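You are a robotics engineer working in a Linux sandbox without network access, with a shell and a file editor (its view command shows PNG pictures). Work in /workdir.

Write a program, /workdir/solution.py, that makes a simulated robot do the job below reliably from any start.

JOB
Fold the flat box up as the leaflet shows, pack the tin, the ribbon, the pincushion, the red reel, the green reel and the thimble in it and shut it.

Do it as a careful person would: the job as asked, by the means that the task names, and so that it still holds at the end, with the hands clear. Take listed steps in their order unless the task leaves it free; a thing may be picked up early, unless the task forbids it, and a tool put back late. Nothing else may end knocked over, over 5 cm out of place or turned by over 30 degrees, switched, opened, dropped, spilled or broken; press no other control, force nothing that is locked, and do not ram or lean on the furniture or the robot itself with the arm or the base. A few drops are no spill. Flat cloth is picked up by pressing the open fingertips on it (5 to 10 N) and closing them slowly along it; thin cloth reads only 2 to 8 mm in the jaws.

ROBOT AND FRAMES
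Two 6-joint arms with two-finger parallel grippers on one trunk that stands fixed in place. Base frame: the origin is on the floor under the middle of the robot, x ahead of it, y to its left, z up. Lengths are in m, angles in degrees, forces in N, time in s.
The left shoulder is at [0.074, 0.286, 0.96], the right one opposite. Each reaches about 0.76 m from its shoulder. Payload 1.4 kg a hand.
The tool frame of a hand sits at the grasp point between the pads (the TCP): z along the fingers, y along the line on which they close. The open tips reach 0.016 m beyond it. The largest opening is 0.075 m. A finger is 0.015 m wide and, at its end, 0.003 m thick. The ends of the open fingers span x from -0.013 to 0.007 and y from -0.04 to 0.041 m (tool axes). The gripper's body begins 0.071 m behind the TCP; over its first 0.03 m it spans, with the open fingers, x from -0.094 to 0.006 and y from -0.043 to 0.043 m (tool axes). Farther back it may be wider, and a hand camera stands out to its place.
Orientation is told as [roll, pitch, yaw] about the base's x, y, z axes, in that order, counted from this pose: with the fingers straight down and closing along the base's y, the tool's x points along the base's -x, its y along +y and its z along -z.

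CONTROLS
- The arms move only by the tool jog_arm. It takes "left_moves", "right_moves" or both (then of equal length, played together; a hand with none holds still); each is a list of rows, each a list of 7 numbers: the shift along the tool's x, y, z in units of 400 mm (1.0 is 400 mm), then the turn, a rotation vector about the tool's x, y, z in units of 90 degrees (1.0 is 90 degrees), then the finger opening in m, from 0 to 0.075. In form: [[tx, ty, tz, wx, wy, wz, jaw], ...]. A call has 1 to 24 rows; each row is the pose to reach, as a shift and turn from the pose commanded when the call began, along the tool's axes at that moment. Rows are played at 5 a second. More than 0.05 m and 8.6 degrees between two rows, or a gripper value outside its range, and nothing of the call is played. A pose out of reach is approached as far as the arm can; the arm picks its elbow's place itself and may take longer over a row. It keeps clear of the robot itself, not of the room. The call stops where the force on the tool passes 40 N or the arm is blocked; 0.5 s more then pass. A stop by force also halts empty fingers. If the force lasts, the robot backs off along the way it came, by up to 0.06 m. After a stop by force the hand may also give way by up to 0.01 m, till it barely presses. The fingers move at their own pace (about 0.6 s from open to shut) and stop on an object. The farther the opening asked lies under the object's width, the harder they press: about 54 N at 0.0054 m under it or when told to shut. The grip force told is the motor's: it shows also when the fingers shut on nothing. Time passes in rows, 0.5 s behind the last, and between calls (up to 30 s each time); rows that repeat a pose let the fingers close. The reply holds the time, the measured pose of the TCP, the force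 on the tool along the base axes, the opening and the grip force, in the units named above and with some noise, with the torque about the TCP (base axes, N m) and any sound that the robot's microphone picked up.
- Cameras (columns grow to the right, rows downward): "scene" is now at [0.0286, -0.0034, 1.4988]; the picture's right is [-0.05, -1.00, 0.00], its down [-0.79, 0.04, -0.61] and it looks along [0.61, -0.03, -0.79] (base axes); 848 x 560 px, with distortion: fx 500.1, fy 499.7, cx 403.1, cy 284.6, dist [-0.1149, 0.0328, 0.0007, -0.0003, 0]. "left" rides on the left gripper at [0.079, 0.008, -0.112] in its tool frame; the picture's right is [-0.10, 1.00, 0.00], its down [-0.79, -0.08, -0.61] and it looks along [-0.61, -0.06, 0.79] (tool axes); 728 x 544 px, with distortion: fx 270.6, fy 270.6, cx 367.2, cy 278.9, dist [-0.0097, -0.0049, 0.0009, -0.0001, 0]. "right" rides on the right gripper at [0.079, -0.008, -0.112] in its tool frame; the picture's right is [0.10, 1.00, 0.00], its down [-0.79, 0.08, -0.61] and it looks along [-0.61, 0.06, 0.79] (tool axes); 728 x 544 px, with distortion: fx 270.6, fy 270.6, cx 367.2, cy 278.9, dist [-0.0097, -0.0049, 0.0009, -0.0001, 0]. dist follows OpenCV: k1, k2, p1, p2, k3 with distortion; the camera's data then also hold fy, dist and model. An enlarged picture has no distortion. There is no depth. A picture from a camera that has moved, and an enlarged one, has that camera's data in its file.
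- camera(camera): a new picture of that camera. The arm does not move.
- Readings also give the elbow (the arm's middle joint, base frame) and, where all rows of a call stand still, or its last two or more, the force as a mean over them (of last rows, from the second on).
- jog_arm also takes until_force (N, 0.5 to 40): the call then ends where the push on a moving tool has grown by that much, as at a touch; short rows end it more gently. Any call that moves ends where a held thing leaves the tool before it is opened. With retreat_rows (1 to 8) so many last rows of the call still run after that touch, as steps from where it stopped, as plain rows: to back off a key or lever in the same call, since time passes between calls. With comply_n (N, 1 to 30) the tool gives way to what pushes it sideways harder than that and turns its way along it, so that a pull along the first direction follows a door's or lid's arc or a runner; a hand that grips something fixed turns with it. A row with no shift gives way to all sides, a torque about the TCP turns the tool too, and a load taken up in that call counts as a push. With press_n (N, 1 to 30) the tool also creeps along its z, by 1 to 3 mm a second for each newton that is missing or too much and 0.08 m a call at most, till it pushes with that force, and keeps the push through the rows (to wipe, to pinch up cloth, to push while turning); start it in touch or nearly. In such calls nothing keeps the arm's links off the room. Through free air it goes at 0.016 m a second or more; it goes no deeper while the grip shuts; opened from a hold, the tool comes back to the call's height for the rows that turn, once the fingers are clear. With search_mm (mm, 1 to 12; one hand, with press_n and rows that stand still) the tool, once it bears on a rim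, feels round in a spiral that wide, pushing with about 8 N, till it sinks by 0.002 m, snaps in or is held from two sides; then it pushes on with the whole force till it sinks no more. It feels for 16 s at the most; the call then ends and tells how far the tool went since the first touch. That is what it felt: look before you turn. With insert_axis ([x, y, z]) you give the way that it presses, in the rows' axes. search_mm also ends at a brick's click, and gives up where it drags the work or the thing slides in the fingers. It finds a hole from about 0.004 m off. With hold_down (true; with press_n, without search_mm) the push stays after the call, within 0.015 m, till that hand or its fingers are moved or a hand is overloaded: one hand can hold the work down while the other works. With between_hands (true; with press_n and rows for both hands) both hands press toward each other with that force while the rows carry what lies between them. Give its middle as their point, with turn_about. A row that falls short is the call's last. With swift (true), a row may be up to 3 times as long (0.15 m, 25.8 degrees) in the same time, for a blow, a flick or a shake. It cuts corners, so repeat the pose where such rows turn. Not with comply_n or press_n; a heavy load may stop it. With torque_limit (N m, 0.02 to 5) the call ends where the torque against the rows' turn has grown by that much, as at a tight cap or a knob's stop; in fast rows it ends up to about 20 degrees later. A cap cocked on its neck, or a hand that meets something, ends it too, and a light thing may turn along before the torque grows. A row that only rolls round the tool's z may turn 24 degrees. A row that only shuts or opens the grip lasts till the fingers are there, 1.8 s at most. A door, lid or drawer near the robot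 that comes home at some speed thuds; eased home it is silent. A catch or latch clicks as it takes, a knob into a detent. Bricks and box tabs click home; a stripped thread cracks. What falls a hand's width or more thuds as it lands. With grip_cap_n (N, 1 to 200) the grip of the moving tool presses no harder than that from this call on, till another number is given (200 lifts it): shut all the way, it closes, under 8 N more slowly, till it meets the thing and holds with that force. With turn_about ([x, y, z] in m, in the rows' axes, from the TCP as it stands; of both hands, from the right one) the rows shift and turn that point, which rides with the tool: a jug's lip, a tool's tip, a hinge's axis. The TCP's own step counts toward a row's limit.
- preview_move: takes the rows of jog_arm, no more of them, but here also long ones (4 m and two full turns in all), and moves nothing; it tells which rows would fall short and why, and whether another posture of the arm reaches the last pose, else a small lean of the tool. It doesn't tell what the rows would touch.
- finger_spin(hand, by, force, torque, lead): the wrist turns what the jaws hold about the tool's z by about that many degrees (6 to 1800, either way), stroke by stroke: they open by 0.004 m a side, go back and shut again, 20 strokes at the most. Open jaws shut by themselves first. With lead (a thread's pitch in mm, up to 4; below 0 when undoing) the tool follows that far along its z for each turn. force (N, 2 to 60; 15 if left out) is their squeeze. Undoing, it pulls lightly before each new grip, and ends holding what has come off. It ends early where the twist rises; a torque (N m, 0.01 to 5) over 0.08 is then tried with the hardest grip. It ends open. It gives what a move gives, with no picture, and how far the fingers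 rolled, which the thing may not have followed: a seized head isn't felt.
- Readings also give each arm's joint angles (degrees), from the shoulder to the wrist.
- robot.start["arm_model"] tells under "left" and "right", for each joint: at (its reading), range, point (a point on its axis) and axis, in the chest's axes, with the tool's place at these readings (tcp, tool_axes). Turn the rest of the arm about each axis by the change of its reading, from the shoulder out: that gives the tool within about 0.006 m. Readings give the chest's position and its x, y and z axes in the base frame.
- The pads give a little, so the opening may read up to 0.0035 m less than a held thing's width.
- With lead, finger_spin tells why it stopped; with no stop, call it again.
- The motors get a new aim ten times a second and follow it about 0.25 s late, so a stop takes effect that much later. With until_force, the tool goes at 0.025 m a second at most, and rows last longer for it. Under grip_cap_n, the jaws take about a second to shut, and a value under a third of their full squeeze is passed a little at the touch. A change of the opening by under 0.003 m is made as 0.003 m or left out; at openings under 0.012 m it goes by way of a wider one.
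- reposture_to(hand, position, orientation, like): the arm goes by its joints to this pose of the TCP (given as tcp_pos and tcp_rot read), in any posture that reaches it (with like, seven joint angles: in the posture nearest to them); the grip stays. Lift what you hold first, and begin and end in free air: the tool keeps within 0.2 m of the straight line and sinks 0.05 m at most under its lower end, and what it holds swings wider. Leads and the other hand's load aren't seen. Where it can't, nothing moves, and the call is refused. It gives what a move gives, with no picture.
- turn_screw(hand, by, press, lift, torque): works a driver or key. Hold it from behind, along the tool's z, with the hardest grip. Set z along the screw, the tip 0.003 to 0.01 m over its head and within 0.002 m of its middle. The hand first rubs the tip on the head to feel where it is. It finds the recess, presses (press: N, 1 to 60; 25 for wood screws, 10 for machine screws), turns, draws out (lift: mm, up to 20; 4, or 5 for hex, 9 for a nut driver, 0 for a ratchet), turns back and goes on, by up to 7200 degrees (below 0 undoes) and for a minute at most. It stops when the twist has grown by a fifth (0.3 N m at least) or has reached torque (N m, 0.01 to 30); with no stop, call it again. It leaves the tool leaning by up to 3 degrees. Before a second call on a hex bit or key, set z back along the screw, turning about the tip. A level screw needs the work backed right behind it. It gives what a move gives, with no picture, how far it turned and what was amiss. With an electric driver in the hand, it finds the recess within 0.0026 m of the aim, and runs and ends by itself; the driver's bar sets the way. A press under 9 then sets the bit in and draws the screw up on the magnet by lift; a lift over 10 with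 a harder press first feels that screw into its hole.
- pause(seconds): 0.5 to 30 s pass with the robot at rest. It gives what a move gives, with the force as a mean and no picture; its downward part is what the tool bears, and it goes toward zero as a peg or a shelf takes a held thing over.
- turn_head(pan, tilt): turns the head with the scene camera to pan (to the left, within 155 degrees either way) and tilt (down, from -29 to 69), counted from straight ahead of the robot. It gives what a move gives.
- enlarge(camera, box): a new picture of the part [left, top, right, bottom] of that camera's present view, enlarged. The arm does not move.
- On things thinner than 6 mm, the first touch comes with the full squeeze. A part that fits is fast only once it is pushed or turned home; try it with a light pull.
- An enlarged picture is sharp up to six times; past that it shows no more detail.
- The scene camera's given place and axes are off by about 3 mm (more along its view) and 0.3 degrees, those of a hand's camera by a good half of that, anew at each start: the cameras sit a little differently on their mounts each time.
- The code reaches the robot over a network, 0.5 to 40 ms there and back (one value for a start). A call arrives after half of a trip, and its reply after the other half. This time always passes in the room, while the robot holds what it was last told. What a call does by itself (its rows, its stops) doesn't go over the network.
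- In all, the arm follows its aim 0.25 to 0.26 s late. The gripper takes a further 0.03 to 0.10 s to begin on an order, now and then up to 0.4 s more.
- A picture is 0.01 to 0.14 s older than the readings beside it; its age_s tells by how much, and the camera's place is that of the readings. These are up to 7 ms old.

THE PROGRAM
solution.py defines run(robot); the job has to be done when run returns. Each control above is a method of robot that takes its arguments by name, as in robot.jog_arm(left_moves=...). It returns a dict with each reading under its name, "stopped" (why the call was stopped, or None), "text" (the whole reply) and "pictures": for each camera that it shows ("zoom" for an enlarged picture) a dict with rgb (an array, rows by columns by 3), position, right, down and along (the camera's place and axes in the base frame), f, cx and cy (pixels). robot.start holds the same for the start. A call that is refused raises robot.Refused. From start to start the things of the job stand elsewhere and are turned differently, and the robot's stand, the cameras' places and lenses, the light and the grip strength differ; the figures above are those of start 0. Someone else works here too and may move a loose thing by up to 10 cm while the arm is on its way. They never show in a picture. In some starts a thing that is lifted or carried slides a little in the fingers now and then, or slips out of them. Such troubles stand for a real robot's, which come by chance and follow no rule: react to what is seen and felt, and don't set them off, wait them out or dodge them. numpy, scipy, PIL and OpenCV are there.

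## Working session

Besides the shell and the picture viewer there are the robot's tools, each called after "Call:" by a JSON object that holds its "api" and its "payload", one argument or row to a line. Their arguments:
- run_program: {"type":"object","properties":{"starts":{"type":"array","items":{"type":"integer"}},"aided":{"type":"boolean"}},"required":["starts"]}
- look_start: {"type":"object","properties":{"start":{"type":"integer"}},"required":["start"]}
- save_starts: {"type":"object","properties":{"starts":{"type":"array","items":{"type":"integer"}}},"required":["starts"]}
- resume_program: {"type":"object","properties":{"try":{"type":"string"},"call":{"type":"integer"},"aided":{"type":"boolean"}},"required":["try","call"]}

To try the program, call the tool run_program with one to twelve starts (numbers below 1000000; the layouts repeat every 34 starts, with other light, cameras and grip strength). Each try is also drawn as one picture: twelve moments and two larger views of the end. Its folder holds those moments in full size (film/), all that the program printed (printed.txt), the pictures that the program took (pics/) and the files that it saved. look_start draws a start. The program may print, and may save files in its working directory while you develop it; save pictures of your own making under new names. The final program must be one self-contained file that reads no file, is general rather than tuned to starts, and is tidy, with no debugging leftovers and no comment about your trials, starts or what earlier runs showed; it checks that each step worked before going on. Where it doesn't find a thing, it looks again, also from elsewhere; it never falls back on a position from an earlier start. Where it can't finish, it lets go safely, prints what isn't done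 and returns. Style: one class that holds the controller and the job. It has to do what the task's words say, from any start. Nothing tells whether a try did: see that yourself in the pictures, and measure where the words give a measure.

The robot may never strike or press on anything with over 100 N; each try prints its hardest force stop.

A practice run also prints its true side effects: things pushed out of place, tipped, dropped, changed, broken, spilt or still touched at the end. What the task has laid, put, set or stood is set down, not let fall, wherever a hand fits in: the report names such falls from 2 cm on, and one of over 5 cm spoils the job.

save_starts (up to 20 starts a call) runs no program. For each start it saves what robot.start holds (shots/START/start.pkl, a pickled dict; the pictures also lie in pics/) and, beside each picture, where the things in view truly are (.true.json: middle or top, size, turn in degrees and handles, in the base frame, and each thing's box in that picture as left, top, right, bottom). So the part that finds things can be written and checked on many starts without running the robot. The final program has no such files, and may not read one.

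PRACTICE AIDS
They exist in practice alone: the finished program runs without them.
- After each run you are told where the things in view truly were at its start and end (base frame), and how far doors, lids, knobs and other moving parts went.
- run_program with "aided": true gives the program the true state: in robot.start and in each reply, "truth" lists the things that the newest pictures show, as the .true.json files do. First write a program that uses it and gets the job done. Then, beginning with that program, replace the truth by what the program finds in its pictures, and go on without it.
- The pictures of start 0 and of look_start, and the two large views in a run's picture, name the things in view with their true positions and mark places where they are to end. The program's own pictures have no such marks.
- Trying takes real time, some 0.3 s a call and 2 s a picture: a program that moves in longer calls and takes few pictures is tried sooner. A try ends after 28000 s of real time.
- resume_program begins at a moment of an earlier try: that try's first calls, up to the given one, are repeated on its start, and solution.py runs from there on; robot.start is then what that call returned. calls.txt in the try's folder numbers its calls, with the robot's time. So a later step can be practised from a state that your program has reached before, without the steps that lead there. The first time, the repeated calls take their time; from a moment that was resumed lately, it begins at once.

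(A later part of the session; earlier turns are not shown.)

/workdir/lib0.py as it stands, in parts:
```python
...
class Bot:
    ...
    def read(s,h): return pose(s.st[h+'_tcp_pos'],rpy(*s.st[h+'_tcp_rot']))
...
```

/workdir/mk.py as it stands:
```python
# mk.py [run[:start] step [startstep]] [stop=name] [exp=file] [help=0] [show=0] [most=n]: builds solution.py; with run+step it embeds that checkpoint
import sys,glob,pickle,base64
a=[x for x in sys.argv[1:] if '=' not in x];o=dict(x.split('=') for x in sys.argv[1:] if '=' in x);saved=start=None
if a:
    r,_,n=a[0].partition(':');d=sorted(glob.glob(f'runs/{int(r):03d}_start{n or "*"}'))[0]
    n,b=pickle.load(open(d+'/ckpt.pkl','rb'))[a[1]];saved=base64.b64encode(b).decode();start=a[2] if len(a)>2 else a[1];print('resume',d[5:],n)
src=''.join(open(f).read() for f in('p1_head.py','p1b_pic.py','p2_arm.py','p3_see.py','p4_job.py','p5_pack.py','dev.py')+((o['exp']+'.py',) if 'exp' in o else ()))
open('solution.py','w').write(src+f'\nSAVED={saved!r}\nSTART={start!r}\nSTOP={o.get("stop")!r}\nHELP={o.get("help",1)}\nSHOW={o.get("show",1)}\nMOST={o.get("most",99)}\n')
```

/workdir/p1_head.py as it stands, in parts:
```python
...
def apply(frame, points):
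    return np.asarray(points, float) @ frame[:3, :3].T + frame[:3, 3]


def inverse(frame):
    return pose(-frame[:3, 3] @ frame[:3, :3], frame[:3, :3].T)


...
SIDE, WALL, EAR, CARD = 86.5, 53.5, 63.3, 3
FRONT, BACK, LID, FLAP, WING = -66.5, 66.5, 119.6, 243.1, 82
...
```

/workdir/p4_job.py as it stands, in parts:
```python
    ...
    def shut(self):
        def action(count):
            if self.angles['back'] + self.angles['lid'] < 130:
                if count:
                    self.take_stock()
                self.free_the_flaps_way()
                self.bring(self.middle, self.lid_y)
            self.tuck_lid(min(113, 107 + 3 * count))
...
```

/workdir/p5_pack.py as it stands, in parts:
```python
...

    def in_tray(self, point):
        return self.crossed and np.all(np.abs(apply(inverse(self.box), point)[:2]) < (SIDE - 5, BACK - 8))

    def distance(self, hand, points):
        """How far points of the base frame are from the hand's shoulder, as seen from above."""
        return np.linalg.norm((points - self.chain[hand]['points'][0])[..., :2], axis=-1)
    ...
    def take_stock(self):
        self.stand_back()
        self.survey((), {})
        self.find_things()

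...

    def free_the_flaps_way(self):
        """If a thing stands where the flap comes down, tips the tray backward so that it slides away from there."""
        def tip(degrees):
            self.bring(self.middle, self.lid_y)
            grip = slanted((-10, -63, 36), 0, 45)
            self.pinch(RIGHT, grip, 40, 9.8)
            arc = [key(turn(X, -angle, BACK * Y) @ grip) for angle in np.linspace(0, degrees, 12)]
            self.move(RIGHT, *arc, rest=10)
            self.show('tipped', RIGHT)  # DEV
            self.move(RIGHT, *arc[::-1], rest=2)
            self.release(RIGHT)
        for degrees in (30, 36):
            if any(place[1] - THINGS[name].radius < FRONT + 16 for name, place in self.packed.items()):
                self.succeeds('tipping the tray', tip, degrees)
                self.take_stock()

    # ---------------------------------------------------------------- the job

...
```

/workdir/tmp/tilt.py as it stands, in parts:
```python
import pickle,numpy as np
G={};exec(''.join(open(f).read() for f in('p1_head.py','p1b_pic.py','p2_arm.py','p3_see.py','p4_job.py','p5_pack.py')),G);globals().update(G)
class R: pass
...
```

```bash
cd /workdir && cat runs/084_start3625/dev.txt | cut -c1-260
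```

```text
# shut 1712 t1632
  1713 S (395,96,0.1) off(-2,1,1 y-0.1) nw=91/95 c [0]
  1714 things in:thi[-3 26 13]
   tin [-37.1  24.    0. ] [-41.  23.  12.] 0
   ribbon [  1.8 -24.6   0. ] [ -1. -24.  12.] 0
   pincushion [40.2 24.7  0. ] [38. 25. 16.] 0
   red reel [-46.3 -25.4   0. ] [-49. -26.  17.] 0
   green reel [ 52.6 -36.7   0. ] [ 50. -37.  17.] 0
   thimble [ 0. 30.  0.] [-3. 26. 13.] 0
  1719 g r [-0.3  1.6 -0.1] off(-2,3,1 y0.0)
   1730 tipped r(-8,-29,96.6) e(2,-1,1) w8.9 f(-2,-9,-1) nbe=86 top=85 box(2,12,34 y-1 t29)
  1741 S (396,94,-0.1) off(-1,0,1 y0.1) nw=90/95 nbe=90/85 c [0]
  1742 things in:thi[-1 71 16]
  1743 S (396,94,-0.1) off(-1,0,1 y0.1) nw=89/95 nbe=90/85 c [0]
  1744 things in:thi[-1 71 16]
   tin [-36.   43.9   0. ] [-40.  42.  12.] 0
   ribbon [ 2.2 16.2  0. ] [-2. 17. 12.] 0
   pincushion [38.2 43.6  0. ] [35. 43. 16.] 0
   red reel [-47.4   5.1   0. ] [-53.   5.  17.] 0
   green reel [72.7 23.2  0. ] [69. 23. 17.] 0
   thimble [ 0. 30.  0.] [-1. 71. 16.] 56
 > shutting the lid 0 1744
  1749 g r [ 1.1 -0.4 -0.1] off(0,-0,1 y0.1)
   1772 half r(10,-68,136.3) e(-0,-2,1) w0.0 f(-5,-2,1) nw=95 lid=52 bac=90 fbe=90 top=84 box(-1,-0,1 y0 t0)
   1781 bent r(8,-50,80.4) e(-2,3,1) w0.0 f(-0,-2,2) fla=115 lid=65 bac=90 top=84 box(-1,-0,1 y0 t0)
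   1784 in r(11,-54,59.3) e(1,4,5) w0.0 f(-0,-2,2) fla=113 lid=70 bac=90 top=84 box(-1,-0,1 y0 t0)
   1789 let go r(12,-108,102.2) e(2,-3,-3) w0.0 f(-1,1,-3) nw=95 fla=100 lid=70 bac=90 fbe=90 top=84 box(-1,-1,1 y0 t0)
   1800 pressed r(10,-49,95.9) e(0,-1,41) w0.0 f(-3,-13,23) fla=94 lid=75 bac=86 top=84 box(-1,-1,1 y0 t0)
  1815 S (397,97,2.1) off(-0,1,1 y-0.1) top=73/84 bac=50/nan lid=44/44 fla=69/68 c [0, 0, 0]
 > shutting the lid 1 1815
  1822 S (399,97,2.1) off(-2,1,1 y-0.1) c [0]
  1823 things in:thi[ 0 54 13]
  1828 g r [ 1.7 -0.4 -0.1] off(-0,1,1 y-0.0)
   1847 raised r(-0,-58,56.9) e(-0,-0,-0) w0.0 f(-1,-2,13) bac=90 top=84 box(-0,1,2 y-0 t0)
   1854 half r(10,-67,138.2) e(-0,-1,2) w0.0 f(-4,-3,1) lid=52 bac=88 top=88 box(-4,-14,1 y3 t0)
   1863 bent r(8,-47,82.6) e(-2,4,3) w0.0 f(0,-2,3) fla=119 lid=70 bac=85 top=88 box(-3,-5,1 y4 t0)
   1866 in r(11,-52,58.6) e(1,4,4) w0.0 f(0,0,2) fla=116 lid=75 bac=86 top=88 box(-3,-5,1 y4 t0)
   1871 let go r(12,-109,100.6) e(2,-4,-4) w0.0 f(-0,0,-3) fla=94 lid=75 bac=86 top=88 box(-4,-6,1 y3 t0)
   1882 pressed r(16,-48,91.1) e(6,0,36) w0.0 f(-1,-14,23) fla=94 lid=76 bac=86 top=88 box(0,2,1 y7 t0)
  1897 S (398,101,8.7) off(-1,1,1 y0.3) top=72/91?? inn=93/88 bac=51/nan lid=44/45 fla=71/69 c [0, 0, 0]
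 > shutting the lid 2 1897
  1904 S (400,102,8.7) off(-3,0,1 y0.3) c [0]
  1905 things in:thi[ 2 55 13]
 > placing the box 0 1905
  1910 g r [ 0.3  2.3 -0. ] off(-3,3,1 y0.6)
  1935 S (395,97,-0.1) off(-1,2,1 y0.1) top=73/90?? c [1, 0, 0]
  1940 g r [ 2.  -2.  -0.2] off(1,-0,1 y0.0)
   1959 raised r(-1,-58,55.9) e(-1,0,-1) w0.0 f(1,-3,14) bac=90 top=90 box(1,-0,1 y0 t0)
   1966 half r(8,-67,135.4) e(-2,-1,0) w0.0 f(-4,-2,1) lid=52 bac=87 top=92 box(-1,-16,1 y2 t0)
   1975 bent r(7,-46,82.6) e(-3,4,4) w0.0 f(0,-3,3) fla=124 lid=70 bac=85 top=92 inn=87 box(-3,-5,1 y1 t0)
   1978 in r(11,-50,57.9) e(1,5,4) w0.0 f(0,-1,2) fla=121 lid=77 bac=86 top=92 inn=87 box(-3,-5,1 y1 t0)
   1983 let go r(13,-111,98.3) e(3,-6,-7) w0.0 f(-1,0,-4) fla=94 lid=77 bac=86 top=92 box(-3,-6,1 y1 t0)
   1994 pressed r(16,-35,81.1) e(6,13,26) w0.0 f(0,-0,13) fla=99 lid=75 bac=90 top=92 inn=87 box(-3,-5,1 y1 t0)
  2009 S (389,69,-1.4) off(0,1,1 y-0.6) top=71/92?? inn=93/87 bac=51/nan lid=45/45 fla=75/72 c [0, 0, 0]
 > shutting the lid 3 2009
  2016 S (390,69,-1.5) off(-1,1,1 y-0.5) top=70/92?? fw=102/97 c [0]
  2017 things in:thi[-3 52 13]
 > placing the box 0 2017
  2022 g r [-0.8  2.2 -0. ] off(-2,3,1 y-0.4)
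  2047 S (391,94,-0.0) off(-1,1,1 y0.0) top=72/91?? inn=93/88 c [0, 0, 0]
  2052 g r [ 1.6 -1.9 -0.1] off(1,-1,1 y-0.0)
   2071 raised r(-0,-58,55.8) e(-0,-0,-1) w0.0 f(-0,-3,13) bac=90 top=91 inn=88 box(1,-1,2 y-0 t0)
   2080 half r(10,-67,133.3) e(-0,-0,-0) w0.0 f(-5,-3,0) lid=53 bac=86 top=92 box(-0,-16,1 y1 t0)
   2089 bent r(7,-45,81.6) e(-3,4,3) w0.0 f(0,-1,2) fla=124 lid=69 bac=85 top=92 inn=87 box(-1,-6,1 y-0 t0)
   2092 in r(11,-51,56.9) e(1,3,3) w0.0 f(-0,-1,2) fla=120 lid=78 bac=86 top=92 inn=87 box(-1,-6,1 y-0 t0)
   2097 let go r(12,-110,99.1) e(2,-5,-6) w0.0 f(-2,0,-4) fla=94 lid=79 bac=86 top=92 box(-1,-7,1 y-0 t0)
   2106 pressed r(16,-38,78.7) e(6,10,24) w0.0 f(-0,-2,14) fla=96 lid=79 bac=88 top=92 inn=87 box(-1,-7,1 y-0 t0)
  2121 S (388,88,0.0) off(0,1,1 y-0.0) top=74/92?? inn=93/87 bac=88/nan lid=92/92 fla=75/87 fw=100/94 c [0, 0, 0]
# end 2121 t2051
   2131 late r(-91,-491,158.3) e(-3,-2,-2) w74.8 f(0,-1,1) box(0,1,1 y-0 t0)
```

```bash
cd /workdir && python3 - <<'E'
s=open('p5_pack.py').read()
a=s.index("    def free_the_flaps_way");b=s.index("    # ---------------------------------------------------------------- the job")
s=s[:a]+s[b:]
open('p5_pack.py','w').write(s)
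s=open('p4_job.py').read()
s=s.replace("""                if count:
                    self.take_stock()
                self.free_the_flaps_way()
""","")
open('p4_job.py','w').write(s)
E
diff bak/r78/p5_pack.py p5_pack.py | head -150; cat p1b_pic.py | sed -n 95,152p
```

```text
3a4,16
>     def card(self):
>         """Points along all edges of the box, in the base frame."""
>         return np.vstack([apply(frame, SLABS[name][0]) for name, frame in self.panels().items()])
> 
>     def headroom(self, hand, least):
>         """How high a hand goes to and from the things: the left one has to pass over the box."""
>         return max(least, self.card()[:, 2].max() - TABLE + 40) if hand == LEFT else least
> 
>     def stand_back(self):
>         for hand in HANDS:
>             if np.linalg.norm((self.box @ self.aim(hand) - PARK[hand])[:3, 3]) > 20:
>                 self.park(hand, self.headroom(hand, 110))
> 
6,8c19,21
<         One that is seen outside the box no longer counts as packed."""
<         self.park(RIGHT)
<         view, middle = self.close_up((190, -330, TABLE), (830, 200, TABLE + 30)), np.array([510, -70, TABLE])
---
>         One that went over the wall lies in the box unless it is seen outside."""
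>         self.stand_back()
>         view, middle = self.close_up((190, -330, TABLE), (830, 260, TABLE + 30)), np.array([510, -70, TABLE])
10,16c23,29
<         for name in list(self.packed):
<             seen = found.pop(name)
<             if seen is not None and not self.in_tray(seen):
<                 found[name] = seen
<                 del self.packed[name]
<             elif seen is not None and np.linalg.norm(seen - apply(self.box, self.packed[name])) > 16:
<                 self.packed[name] = apply(inverse(self.box), seen)
---
>         for name in self.crossed:
>             if found[name] is not None and self.in_tray(found[name]):
>                 self.packed[name] = apply(inverse(self.box), found.pop(name))
>             elif found[name] is not None:
>                 self.packed.pop(name, None)
>             elif name in self.packed:
>                 del found[name]
24c37,39
<         self.places = {name: place for name, place in found.items() if place is not None}
---
>         self.places = {name: place for name, place in found.items() if place is not None and not self.in_tray(place)}
>         for name in self.crossed - set(self.places) - set(self.packed):
>             self.packed[name] = THINGS[name].slot
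32c47,58
<         return np.all(np.abs(apply(inverse(self.box), point)[:2]) < (SIDE - 5, BACK - 8))
---
>         return self.crossed and np.all(np.abs(apply(inverse(self.box), point)[:2]) < (SIDE - 5, BACK - 8))
> 
>     def distance(self, hand, points):
>         """How far points of the base frame are from the hand's shoulder, as seen from above."""
>         return np.linalg.norm((points - self.chain[hand]['points'][0])[..., :2], axis=-1)
> 
>     def taker(self, name):
>         """The hand that takes the thing: the right one, unless it is at the end of its reach and the left is not."""
>         if name not in self.places:
>             raise Failed(f'the {name} is not to be seen')
>         left, right = [self.distance(hand, self.places[name]) for hand in HANDS]
>         return LEFT if right > max(685, left + 15) else RIGHT
35c61
<         """How far the right hand at this pose of the base frame stays from the box, the table, the trunk,
---
>         """How far a hand at this pose of the base frame stays from the box, the table, the trunk,
39,40c65
<         card = np.vstack([apply(frame, SLABS[other][0]) for other, frame in self.panels().items()])
<         gaps = [np.linalg.norm(centres[:, None] - card, axis=2).min(1),
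---
>         gaps = [np.linalg.norm(centres[:, None] - self.card(), axis=2).min(1),
51,52c76,77
<     def approach(self, name, place, slants, swerve=0):
<         """How the right hand best gets round the thing at this place: its pose (base frame), opening and slant.
---
>     def approach(self, hand, name, place, slants, swerve=0):
>         """How the hand best gets round the thing at this place: its pose (base frame), opening and slant.
55c80
<         away = (place - self.chain[RIGHT]['points'][0])[:2]
---
>         away = (place - self.chain[hand]['points'][0])[:2]
62c87
<                 if all(self.posture(RIGHT, frame)[1] < 3 for frame in poses[:2]):
---
>                 if all(self.posture(hand, frame)[1] < 3 for frame in poses[:2]):
73c98
<     def side_error(self, name, way):
---
>     def side_error(self, hand, name, way):
75c100
<         view, place = self.look(RIGHT), self.places[name]
---
>         view, place = self.look(hand), self.places[name]
85,94c110,121
<     def pick(self, name, count):
<         """Takes the thing up; tells the fingers' slant and their height on it. Leaning fingers hold behind
<         their tips and so go beyond its middle."""
<         if name not in self.places:
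<             raise Failed(f'the {name} is not to be seen')
<         place, item = self.places[name], THINGS[name]
<         way = self.approach(name, place, SLANTS, (0, 0, 0, 30, -30)[count % 5])
<         self.travel(RIGHT, self.over(inverse(self.box) @ way.pose @ shift(z=-50), 0), way.jaw, 80)
<         beyond = ramp(way.slant[0], 20, 1, 40, 4, 50, 12) + (0, 0, 7, -6)[count % 4]
<         error = self.side_error(name, way) + way.ahead * beyond
---
>     def pick(self, hand, name):
>         """Takes the thing up, and after misses in other ways. Leaning fingers hold behind their tips and so go beyond
>         its middle. Tells their slant, their height on it, and how much farther than usual they went."""
>         place, item, count = self.places[name], THINGS[name], self.misses[name]
>         self.misses[name] += 1
>         way = self.approach(hand, name, place, SLANTS, (0, 0, 0, 30, -30)[count % 5])
>         if hand == LEFT:
>             self.stand_back()
>         self.travel(hand, self.over(inverse(self.box) @ way.pose @ shift(z=-50), 0), way.jaw, self.headroom(hand, 80))
>         farther = (0, 0, 7, -6)[count % 4]
>         beyond = ramp(way.slant[0], 20, 1, 40, 4, 50, 12) + farther
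>         error = self.side_error(hand, name, way) + way.ahead * beyond
97c124
<             if self.reaches(RIGHT, target):
---
>             if self.reaches(hand, target):
99c126
<         self.move(RIGHT, *[key(self.over(target @ shift(z=z), 0), rows=2) for z in (-50, -25)],
---
>         self.move(hand, *[key(self.over(target @ shift(z=z), 0), rows=2) for z in (-50, -25)],
101,104c128,131
<         self.settle(RIGHT, 4)
<         self.move(RIGHT, key(target, rows=3), rest=2)
<         width = self.grip(RIGHT, 0, 18)
<         self.show('picked', RIGHT)  # DEV
---
>         self.settle(hand, 4)
>         self.move(hand, key(target, rows=3), rest=2)
>         width = self.grip(hand, 0, 18)
>         self.show('picked', hand)  # DEV
108,111c135,138
<         grip = self.where(RIGHT)
<         self.held = name, self.box @ grip
<         self.rise(RIGHT, 68 if self.in_tray(place) else 40)
<         return way.slant, grip[2, 3]
---
>         grip = self.where(hand)
>         self.held[hand] = name, self.box @ grip
>         self.rise(hand, CARRY)
>         return SimpleNamespace(slant=way.slant, height=grip[2, 3], farther=farther - way.short - short)
113c140
<     def lower(self, target):
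---
>     def lower(self, hand, target):
115,116c142,143
<         self.move(RIGHT, key(shift(z=6) @ target, rows=5), key(target, force=-2.5 * Z, rows=4), rest=3, slack=25)
<         return (self.where(RIGHT) - target)[2, 3]
---
    smooth, tint = tints(rgb)
    tint -= table
    plain = (np.abs(tint[..., 1]) < 0.22) & (smooth.max(2) > 22)
    evidence = plain * (1.0 * (np.abs(tint[..., 0] - 0.95) < 0.33) - (np.abs(tint[..., 0]) < 0.2))
    contrast = smooth[..., 0] - np.exp(table[0] + 0.42) * smooth[..., 2]
    return tint, evidence.astype(np.float32), contrast.astype(np.float32)


def grid(centre, reach, step):
    """Points of a level square; x grows with the column and y with the row."""
    x, y = np.meshgrid(*[np.arange(-(reach // step), reach // step + 1) * step] * 2)
    return centre + np.dstack([x, y, 0 * x])


def thing(radius, height, shown, middle, warmth, greenness, grasp, slot, heading=90):
    """A round thing. The part of it whose tint lies in these ranges has the radius shown and its middle that high.
    The fingertips take it at the height grasp, and they set it down at its slot in the box with that heading."""
    return SimpleNamespace(radius=radius, height=height, shown=shown, middle=middle, grasp=grasp,
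                           tints=np.transpose([warmth, greenness]), slot=np.r_[slot, 0], heading=heading)


THINGS = {'tin': thing(24, 20, 24, 10, (-3, -0.3), (-0.5, 0.1), 13, (-42, 28)),
          'ribbon': thing(23, 20, 23, 11, (1.2, 4), (0.22, 2), 13, (0, -15)),
          'pincushion': thing(23, 28, 21, 14, (0.4, 1.15), (-0.8, -0.24), 12, (42, 28)),
          'red reel': thing(16, 30, 16, 16, (1.12, 4), (-2, -0.38), 17, (-50, -22)),
          'green reel': thing(16, 30, 16, 16, (-1, 0.65), (0.33, 2), 17, (50, -22)),
          'thimble': thing(9, 23, 7, 16, (0.22, 0.6), (-0.12, 0.12), 13, (0, 30), 0)}


def hand_balls(jaw):
    """Balls (x, y, z, radius) that cover fingers, gripper and camera, in the fingertips' frame."""
    finger = [(0, 2, -4, 6), (-5, 4, -20, 10), (-5, 7, -42, 13), (-29, 7, -44, 13)]
    finger += [(x, 12, -70, 14) for x in (-5, -27, -49, -71)]
    balls = [(x, side * (jaw / 2 + y), z, radius) for x, y, z, radius in finger for side in (1, -1)]
    balls += [(x, y, -96, 16) for x in (-7, -41, -75) for y in (-29, 0, 29)]
    balls += [(-41, 0, z, 31) for z in (-117, -142, -167)]
    return np.array(balls + [(93, 0, -134, 18), (58, 0, -139, 8), (23, 0, -139, 8)])


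def hand_hulls(jaw):
    """The corners of each finger and of the gripper's body, in the fingertips' frame."""
    finger = [(x, y, 4) for x in (-9, 9) for y in (-1, 4)] + [(x, y, -74) for x in (-86, 11) for y in (-1, 28)]
    body = [(x, y, z) for x in (-94, 11) for y in (-50, 50) for z in (-74, -110)]
    return [(finger + jaw / 2 * Y) * (1, side, 1) for side in (1, -1)] + [np.array(body)]


def trunk_gaps(frame, balls):
    """How far the balls are ahead of the trunk and above or below it, and how far the arm's guard keeps them."""
    x, _, z = apply(frame, balls[:, :3]).T
    kept = balls[:, 3] + np.where(balls[:, 2] > -74, 10, 22) * (balls[:, 0] <= 0)
    return x - TRUNK[0], np.abs(z - np.clip(z, *TRUNK[1:])), kept


def off_trunk(frame, gap=14):
    """The fingertip pose (base frame), moved forward as far as the hand needs to pass the robot's trunk."""
    ahead, above, kept = trunk_gaps(frame, hand_balls(OPEN))
    room = (kept + gap) ** 2 - above ** 2
    return shift(x=max(0, np.where(room > 0, np.sqrt(np.abs(room)) - ahead, 0).max())) @ frame
```

```bash
cd /workdir && python3 - <<'E'
s=open('p5_pack.py').read()
s=s.replace("""    def in_tray(self, point):
        return self.crossed and np.all(np.abs(apply(inverse(self.box), point)[:2]) < (SIDE - 5, BACK - 8))
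""","""    def in_tray(self, point):
        \"\"\"Whether the walls are up and this point of the base frame lies between them.\"\"\"
        x, y, _ = np.abs(apply(inverse(self.box), point))
        return self.angles['front'] > 60 and x < SIDE - 5 and y < BACK - 8
""")
open('p5_pack.py','w').write(s)
E
python3 mk.py help=0 most=6 && python3 dry.py 3 -q | tail -5 && python3 mk.py help=0 most=6
```

```text
  ears   !! hands 17@416:succeeds<fold_ear
  shut   !! card -33@1032l:together<both
end done rib1 | 0 troubles, 1062 calls 53 s
sum 3198.65005
```

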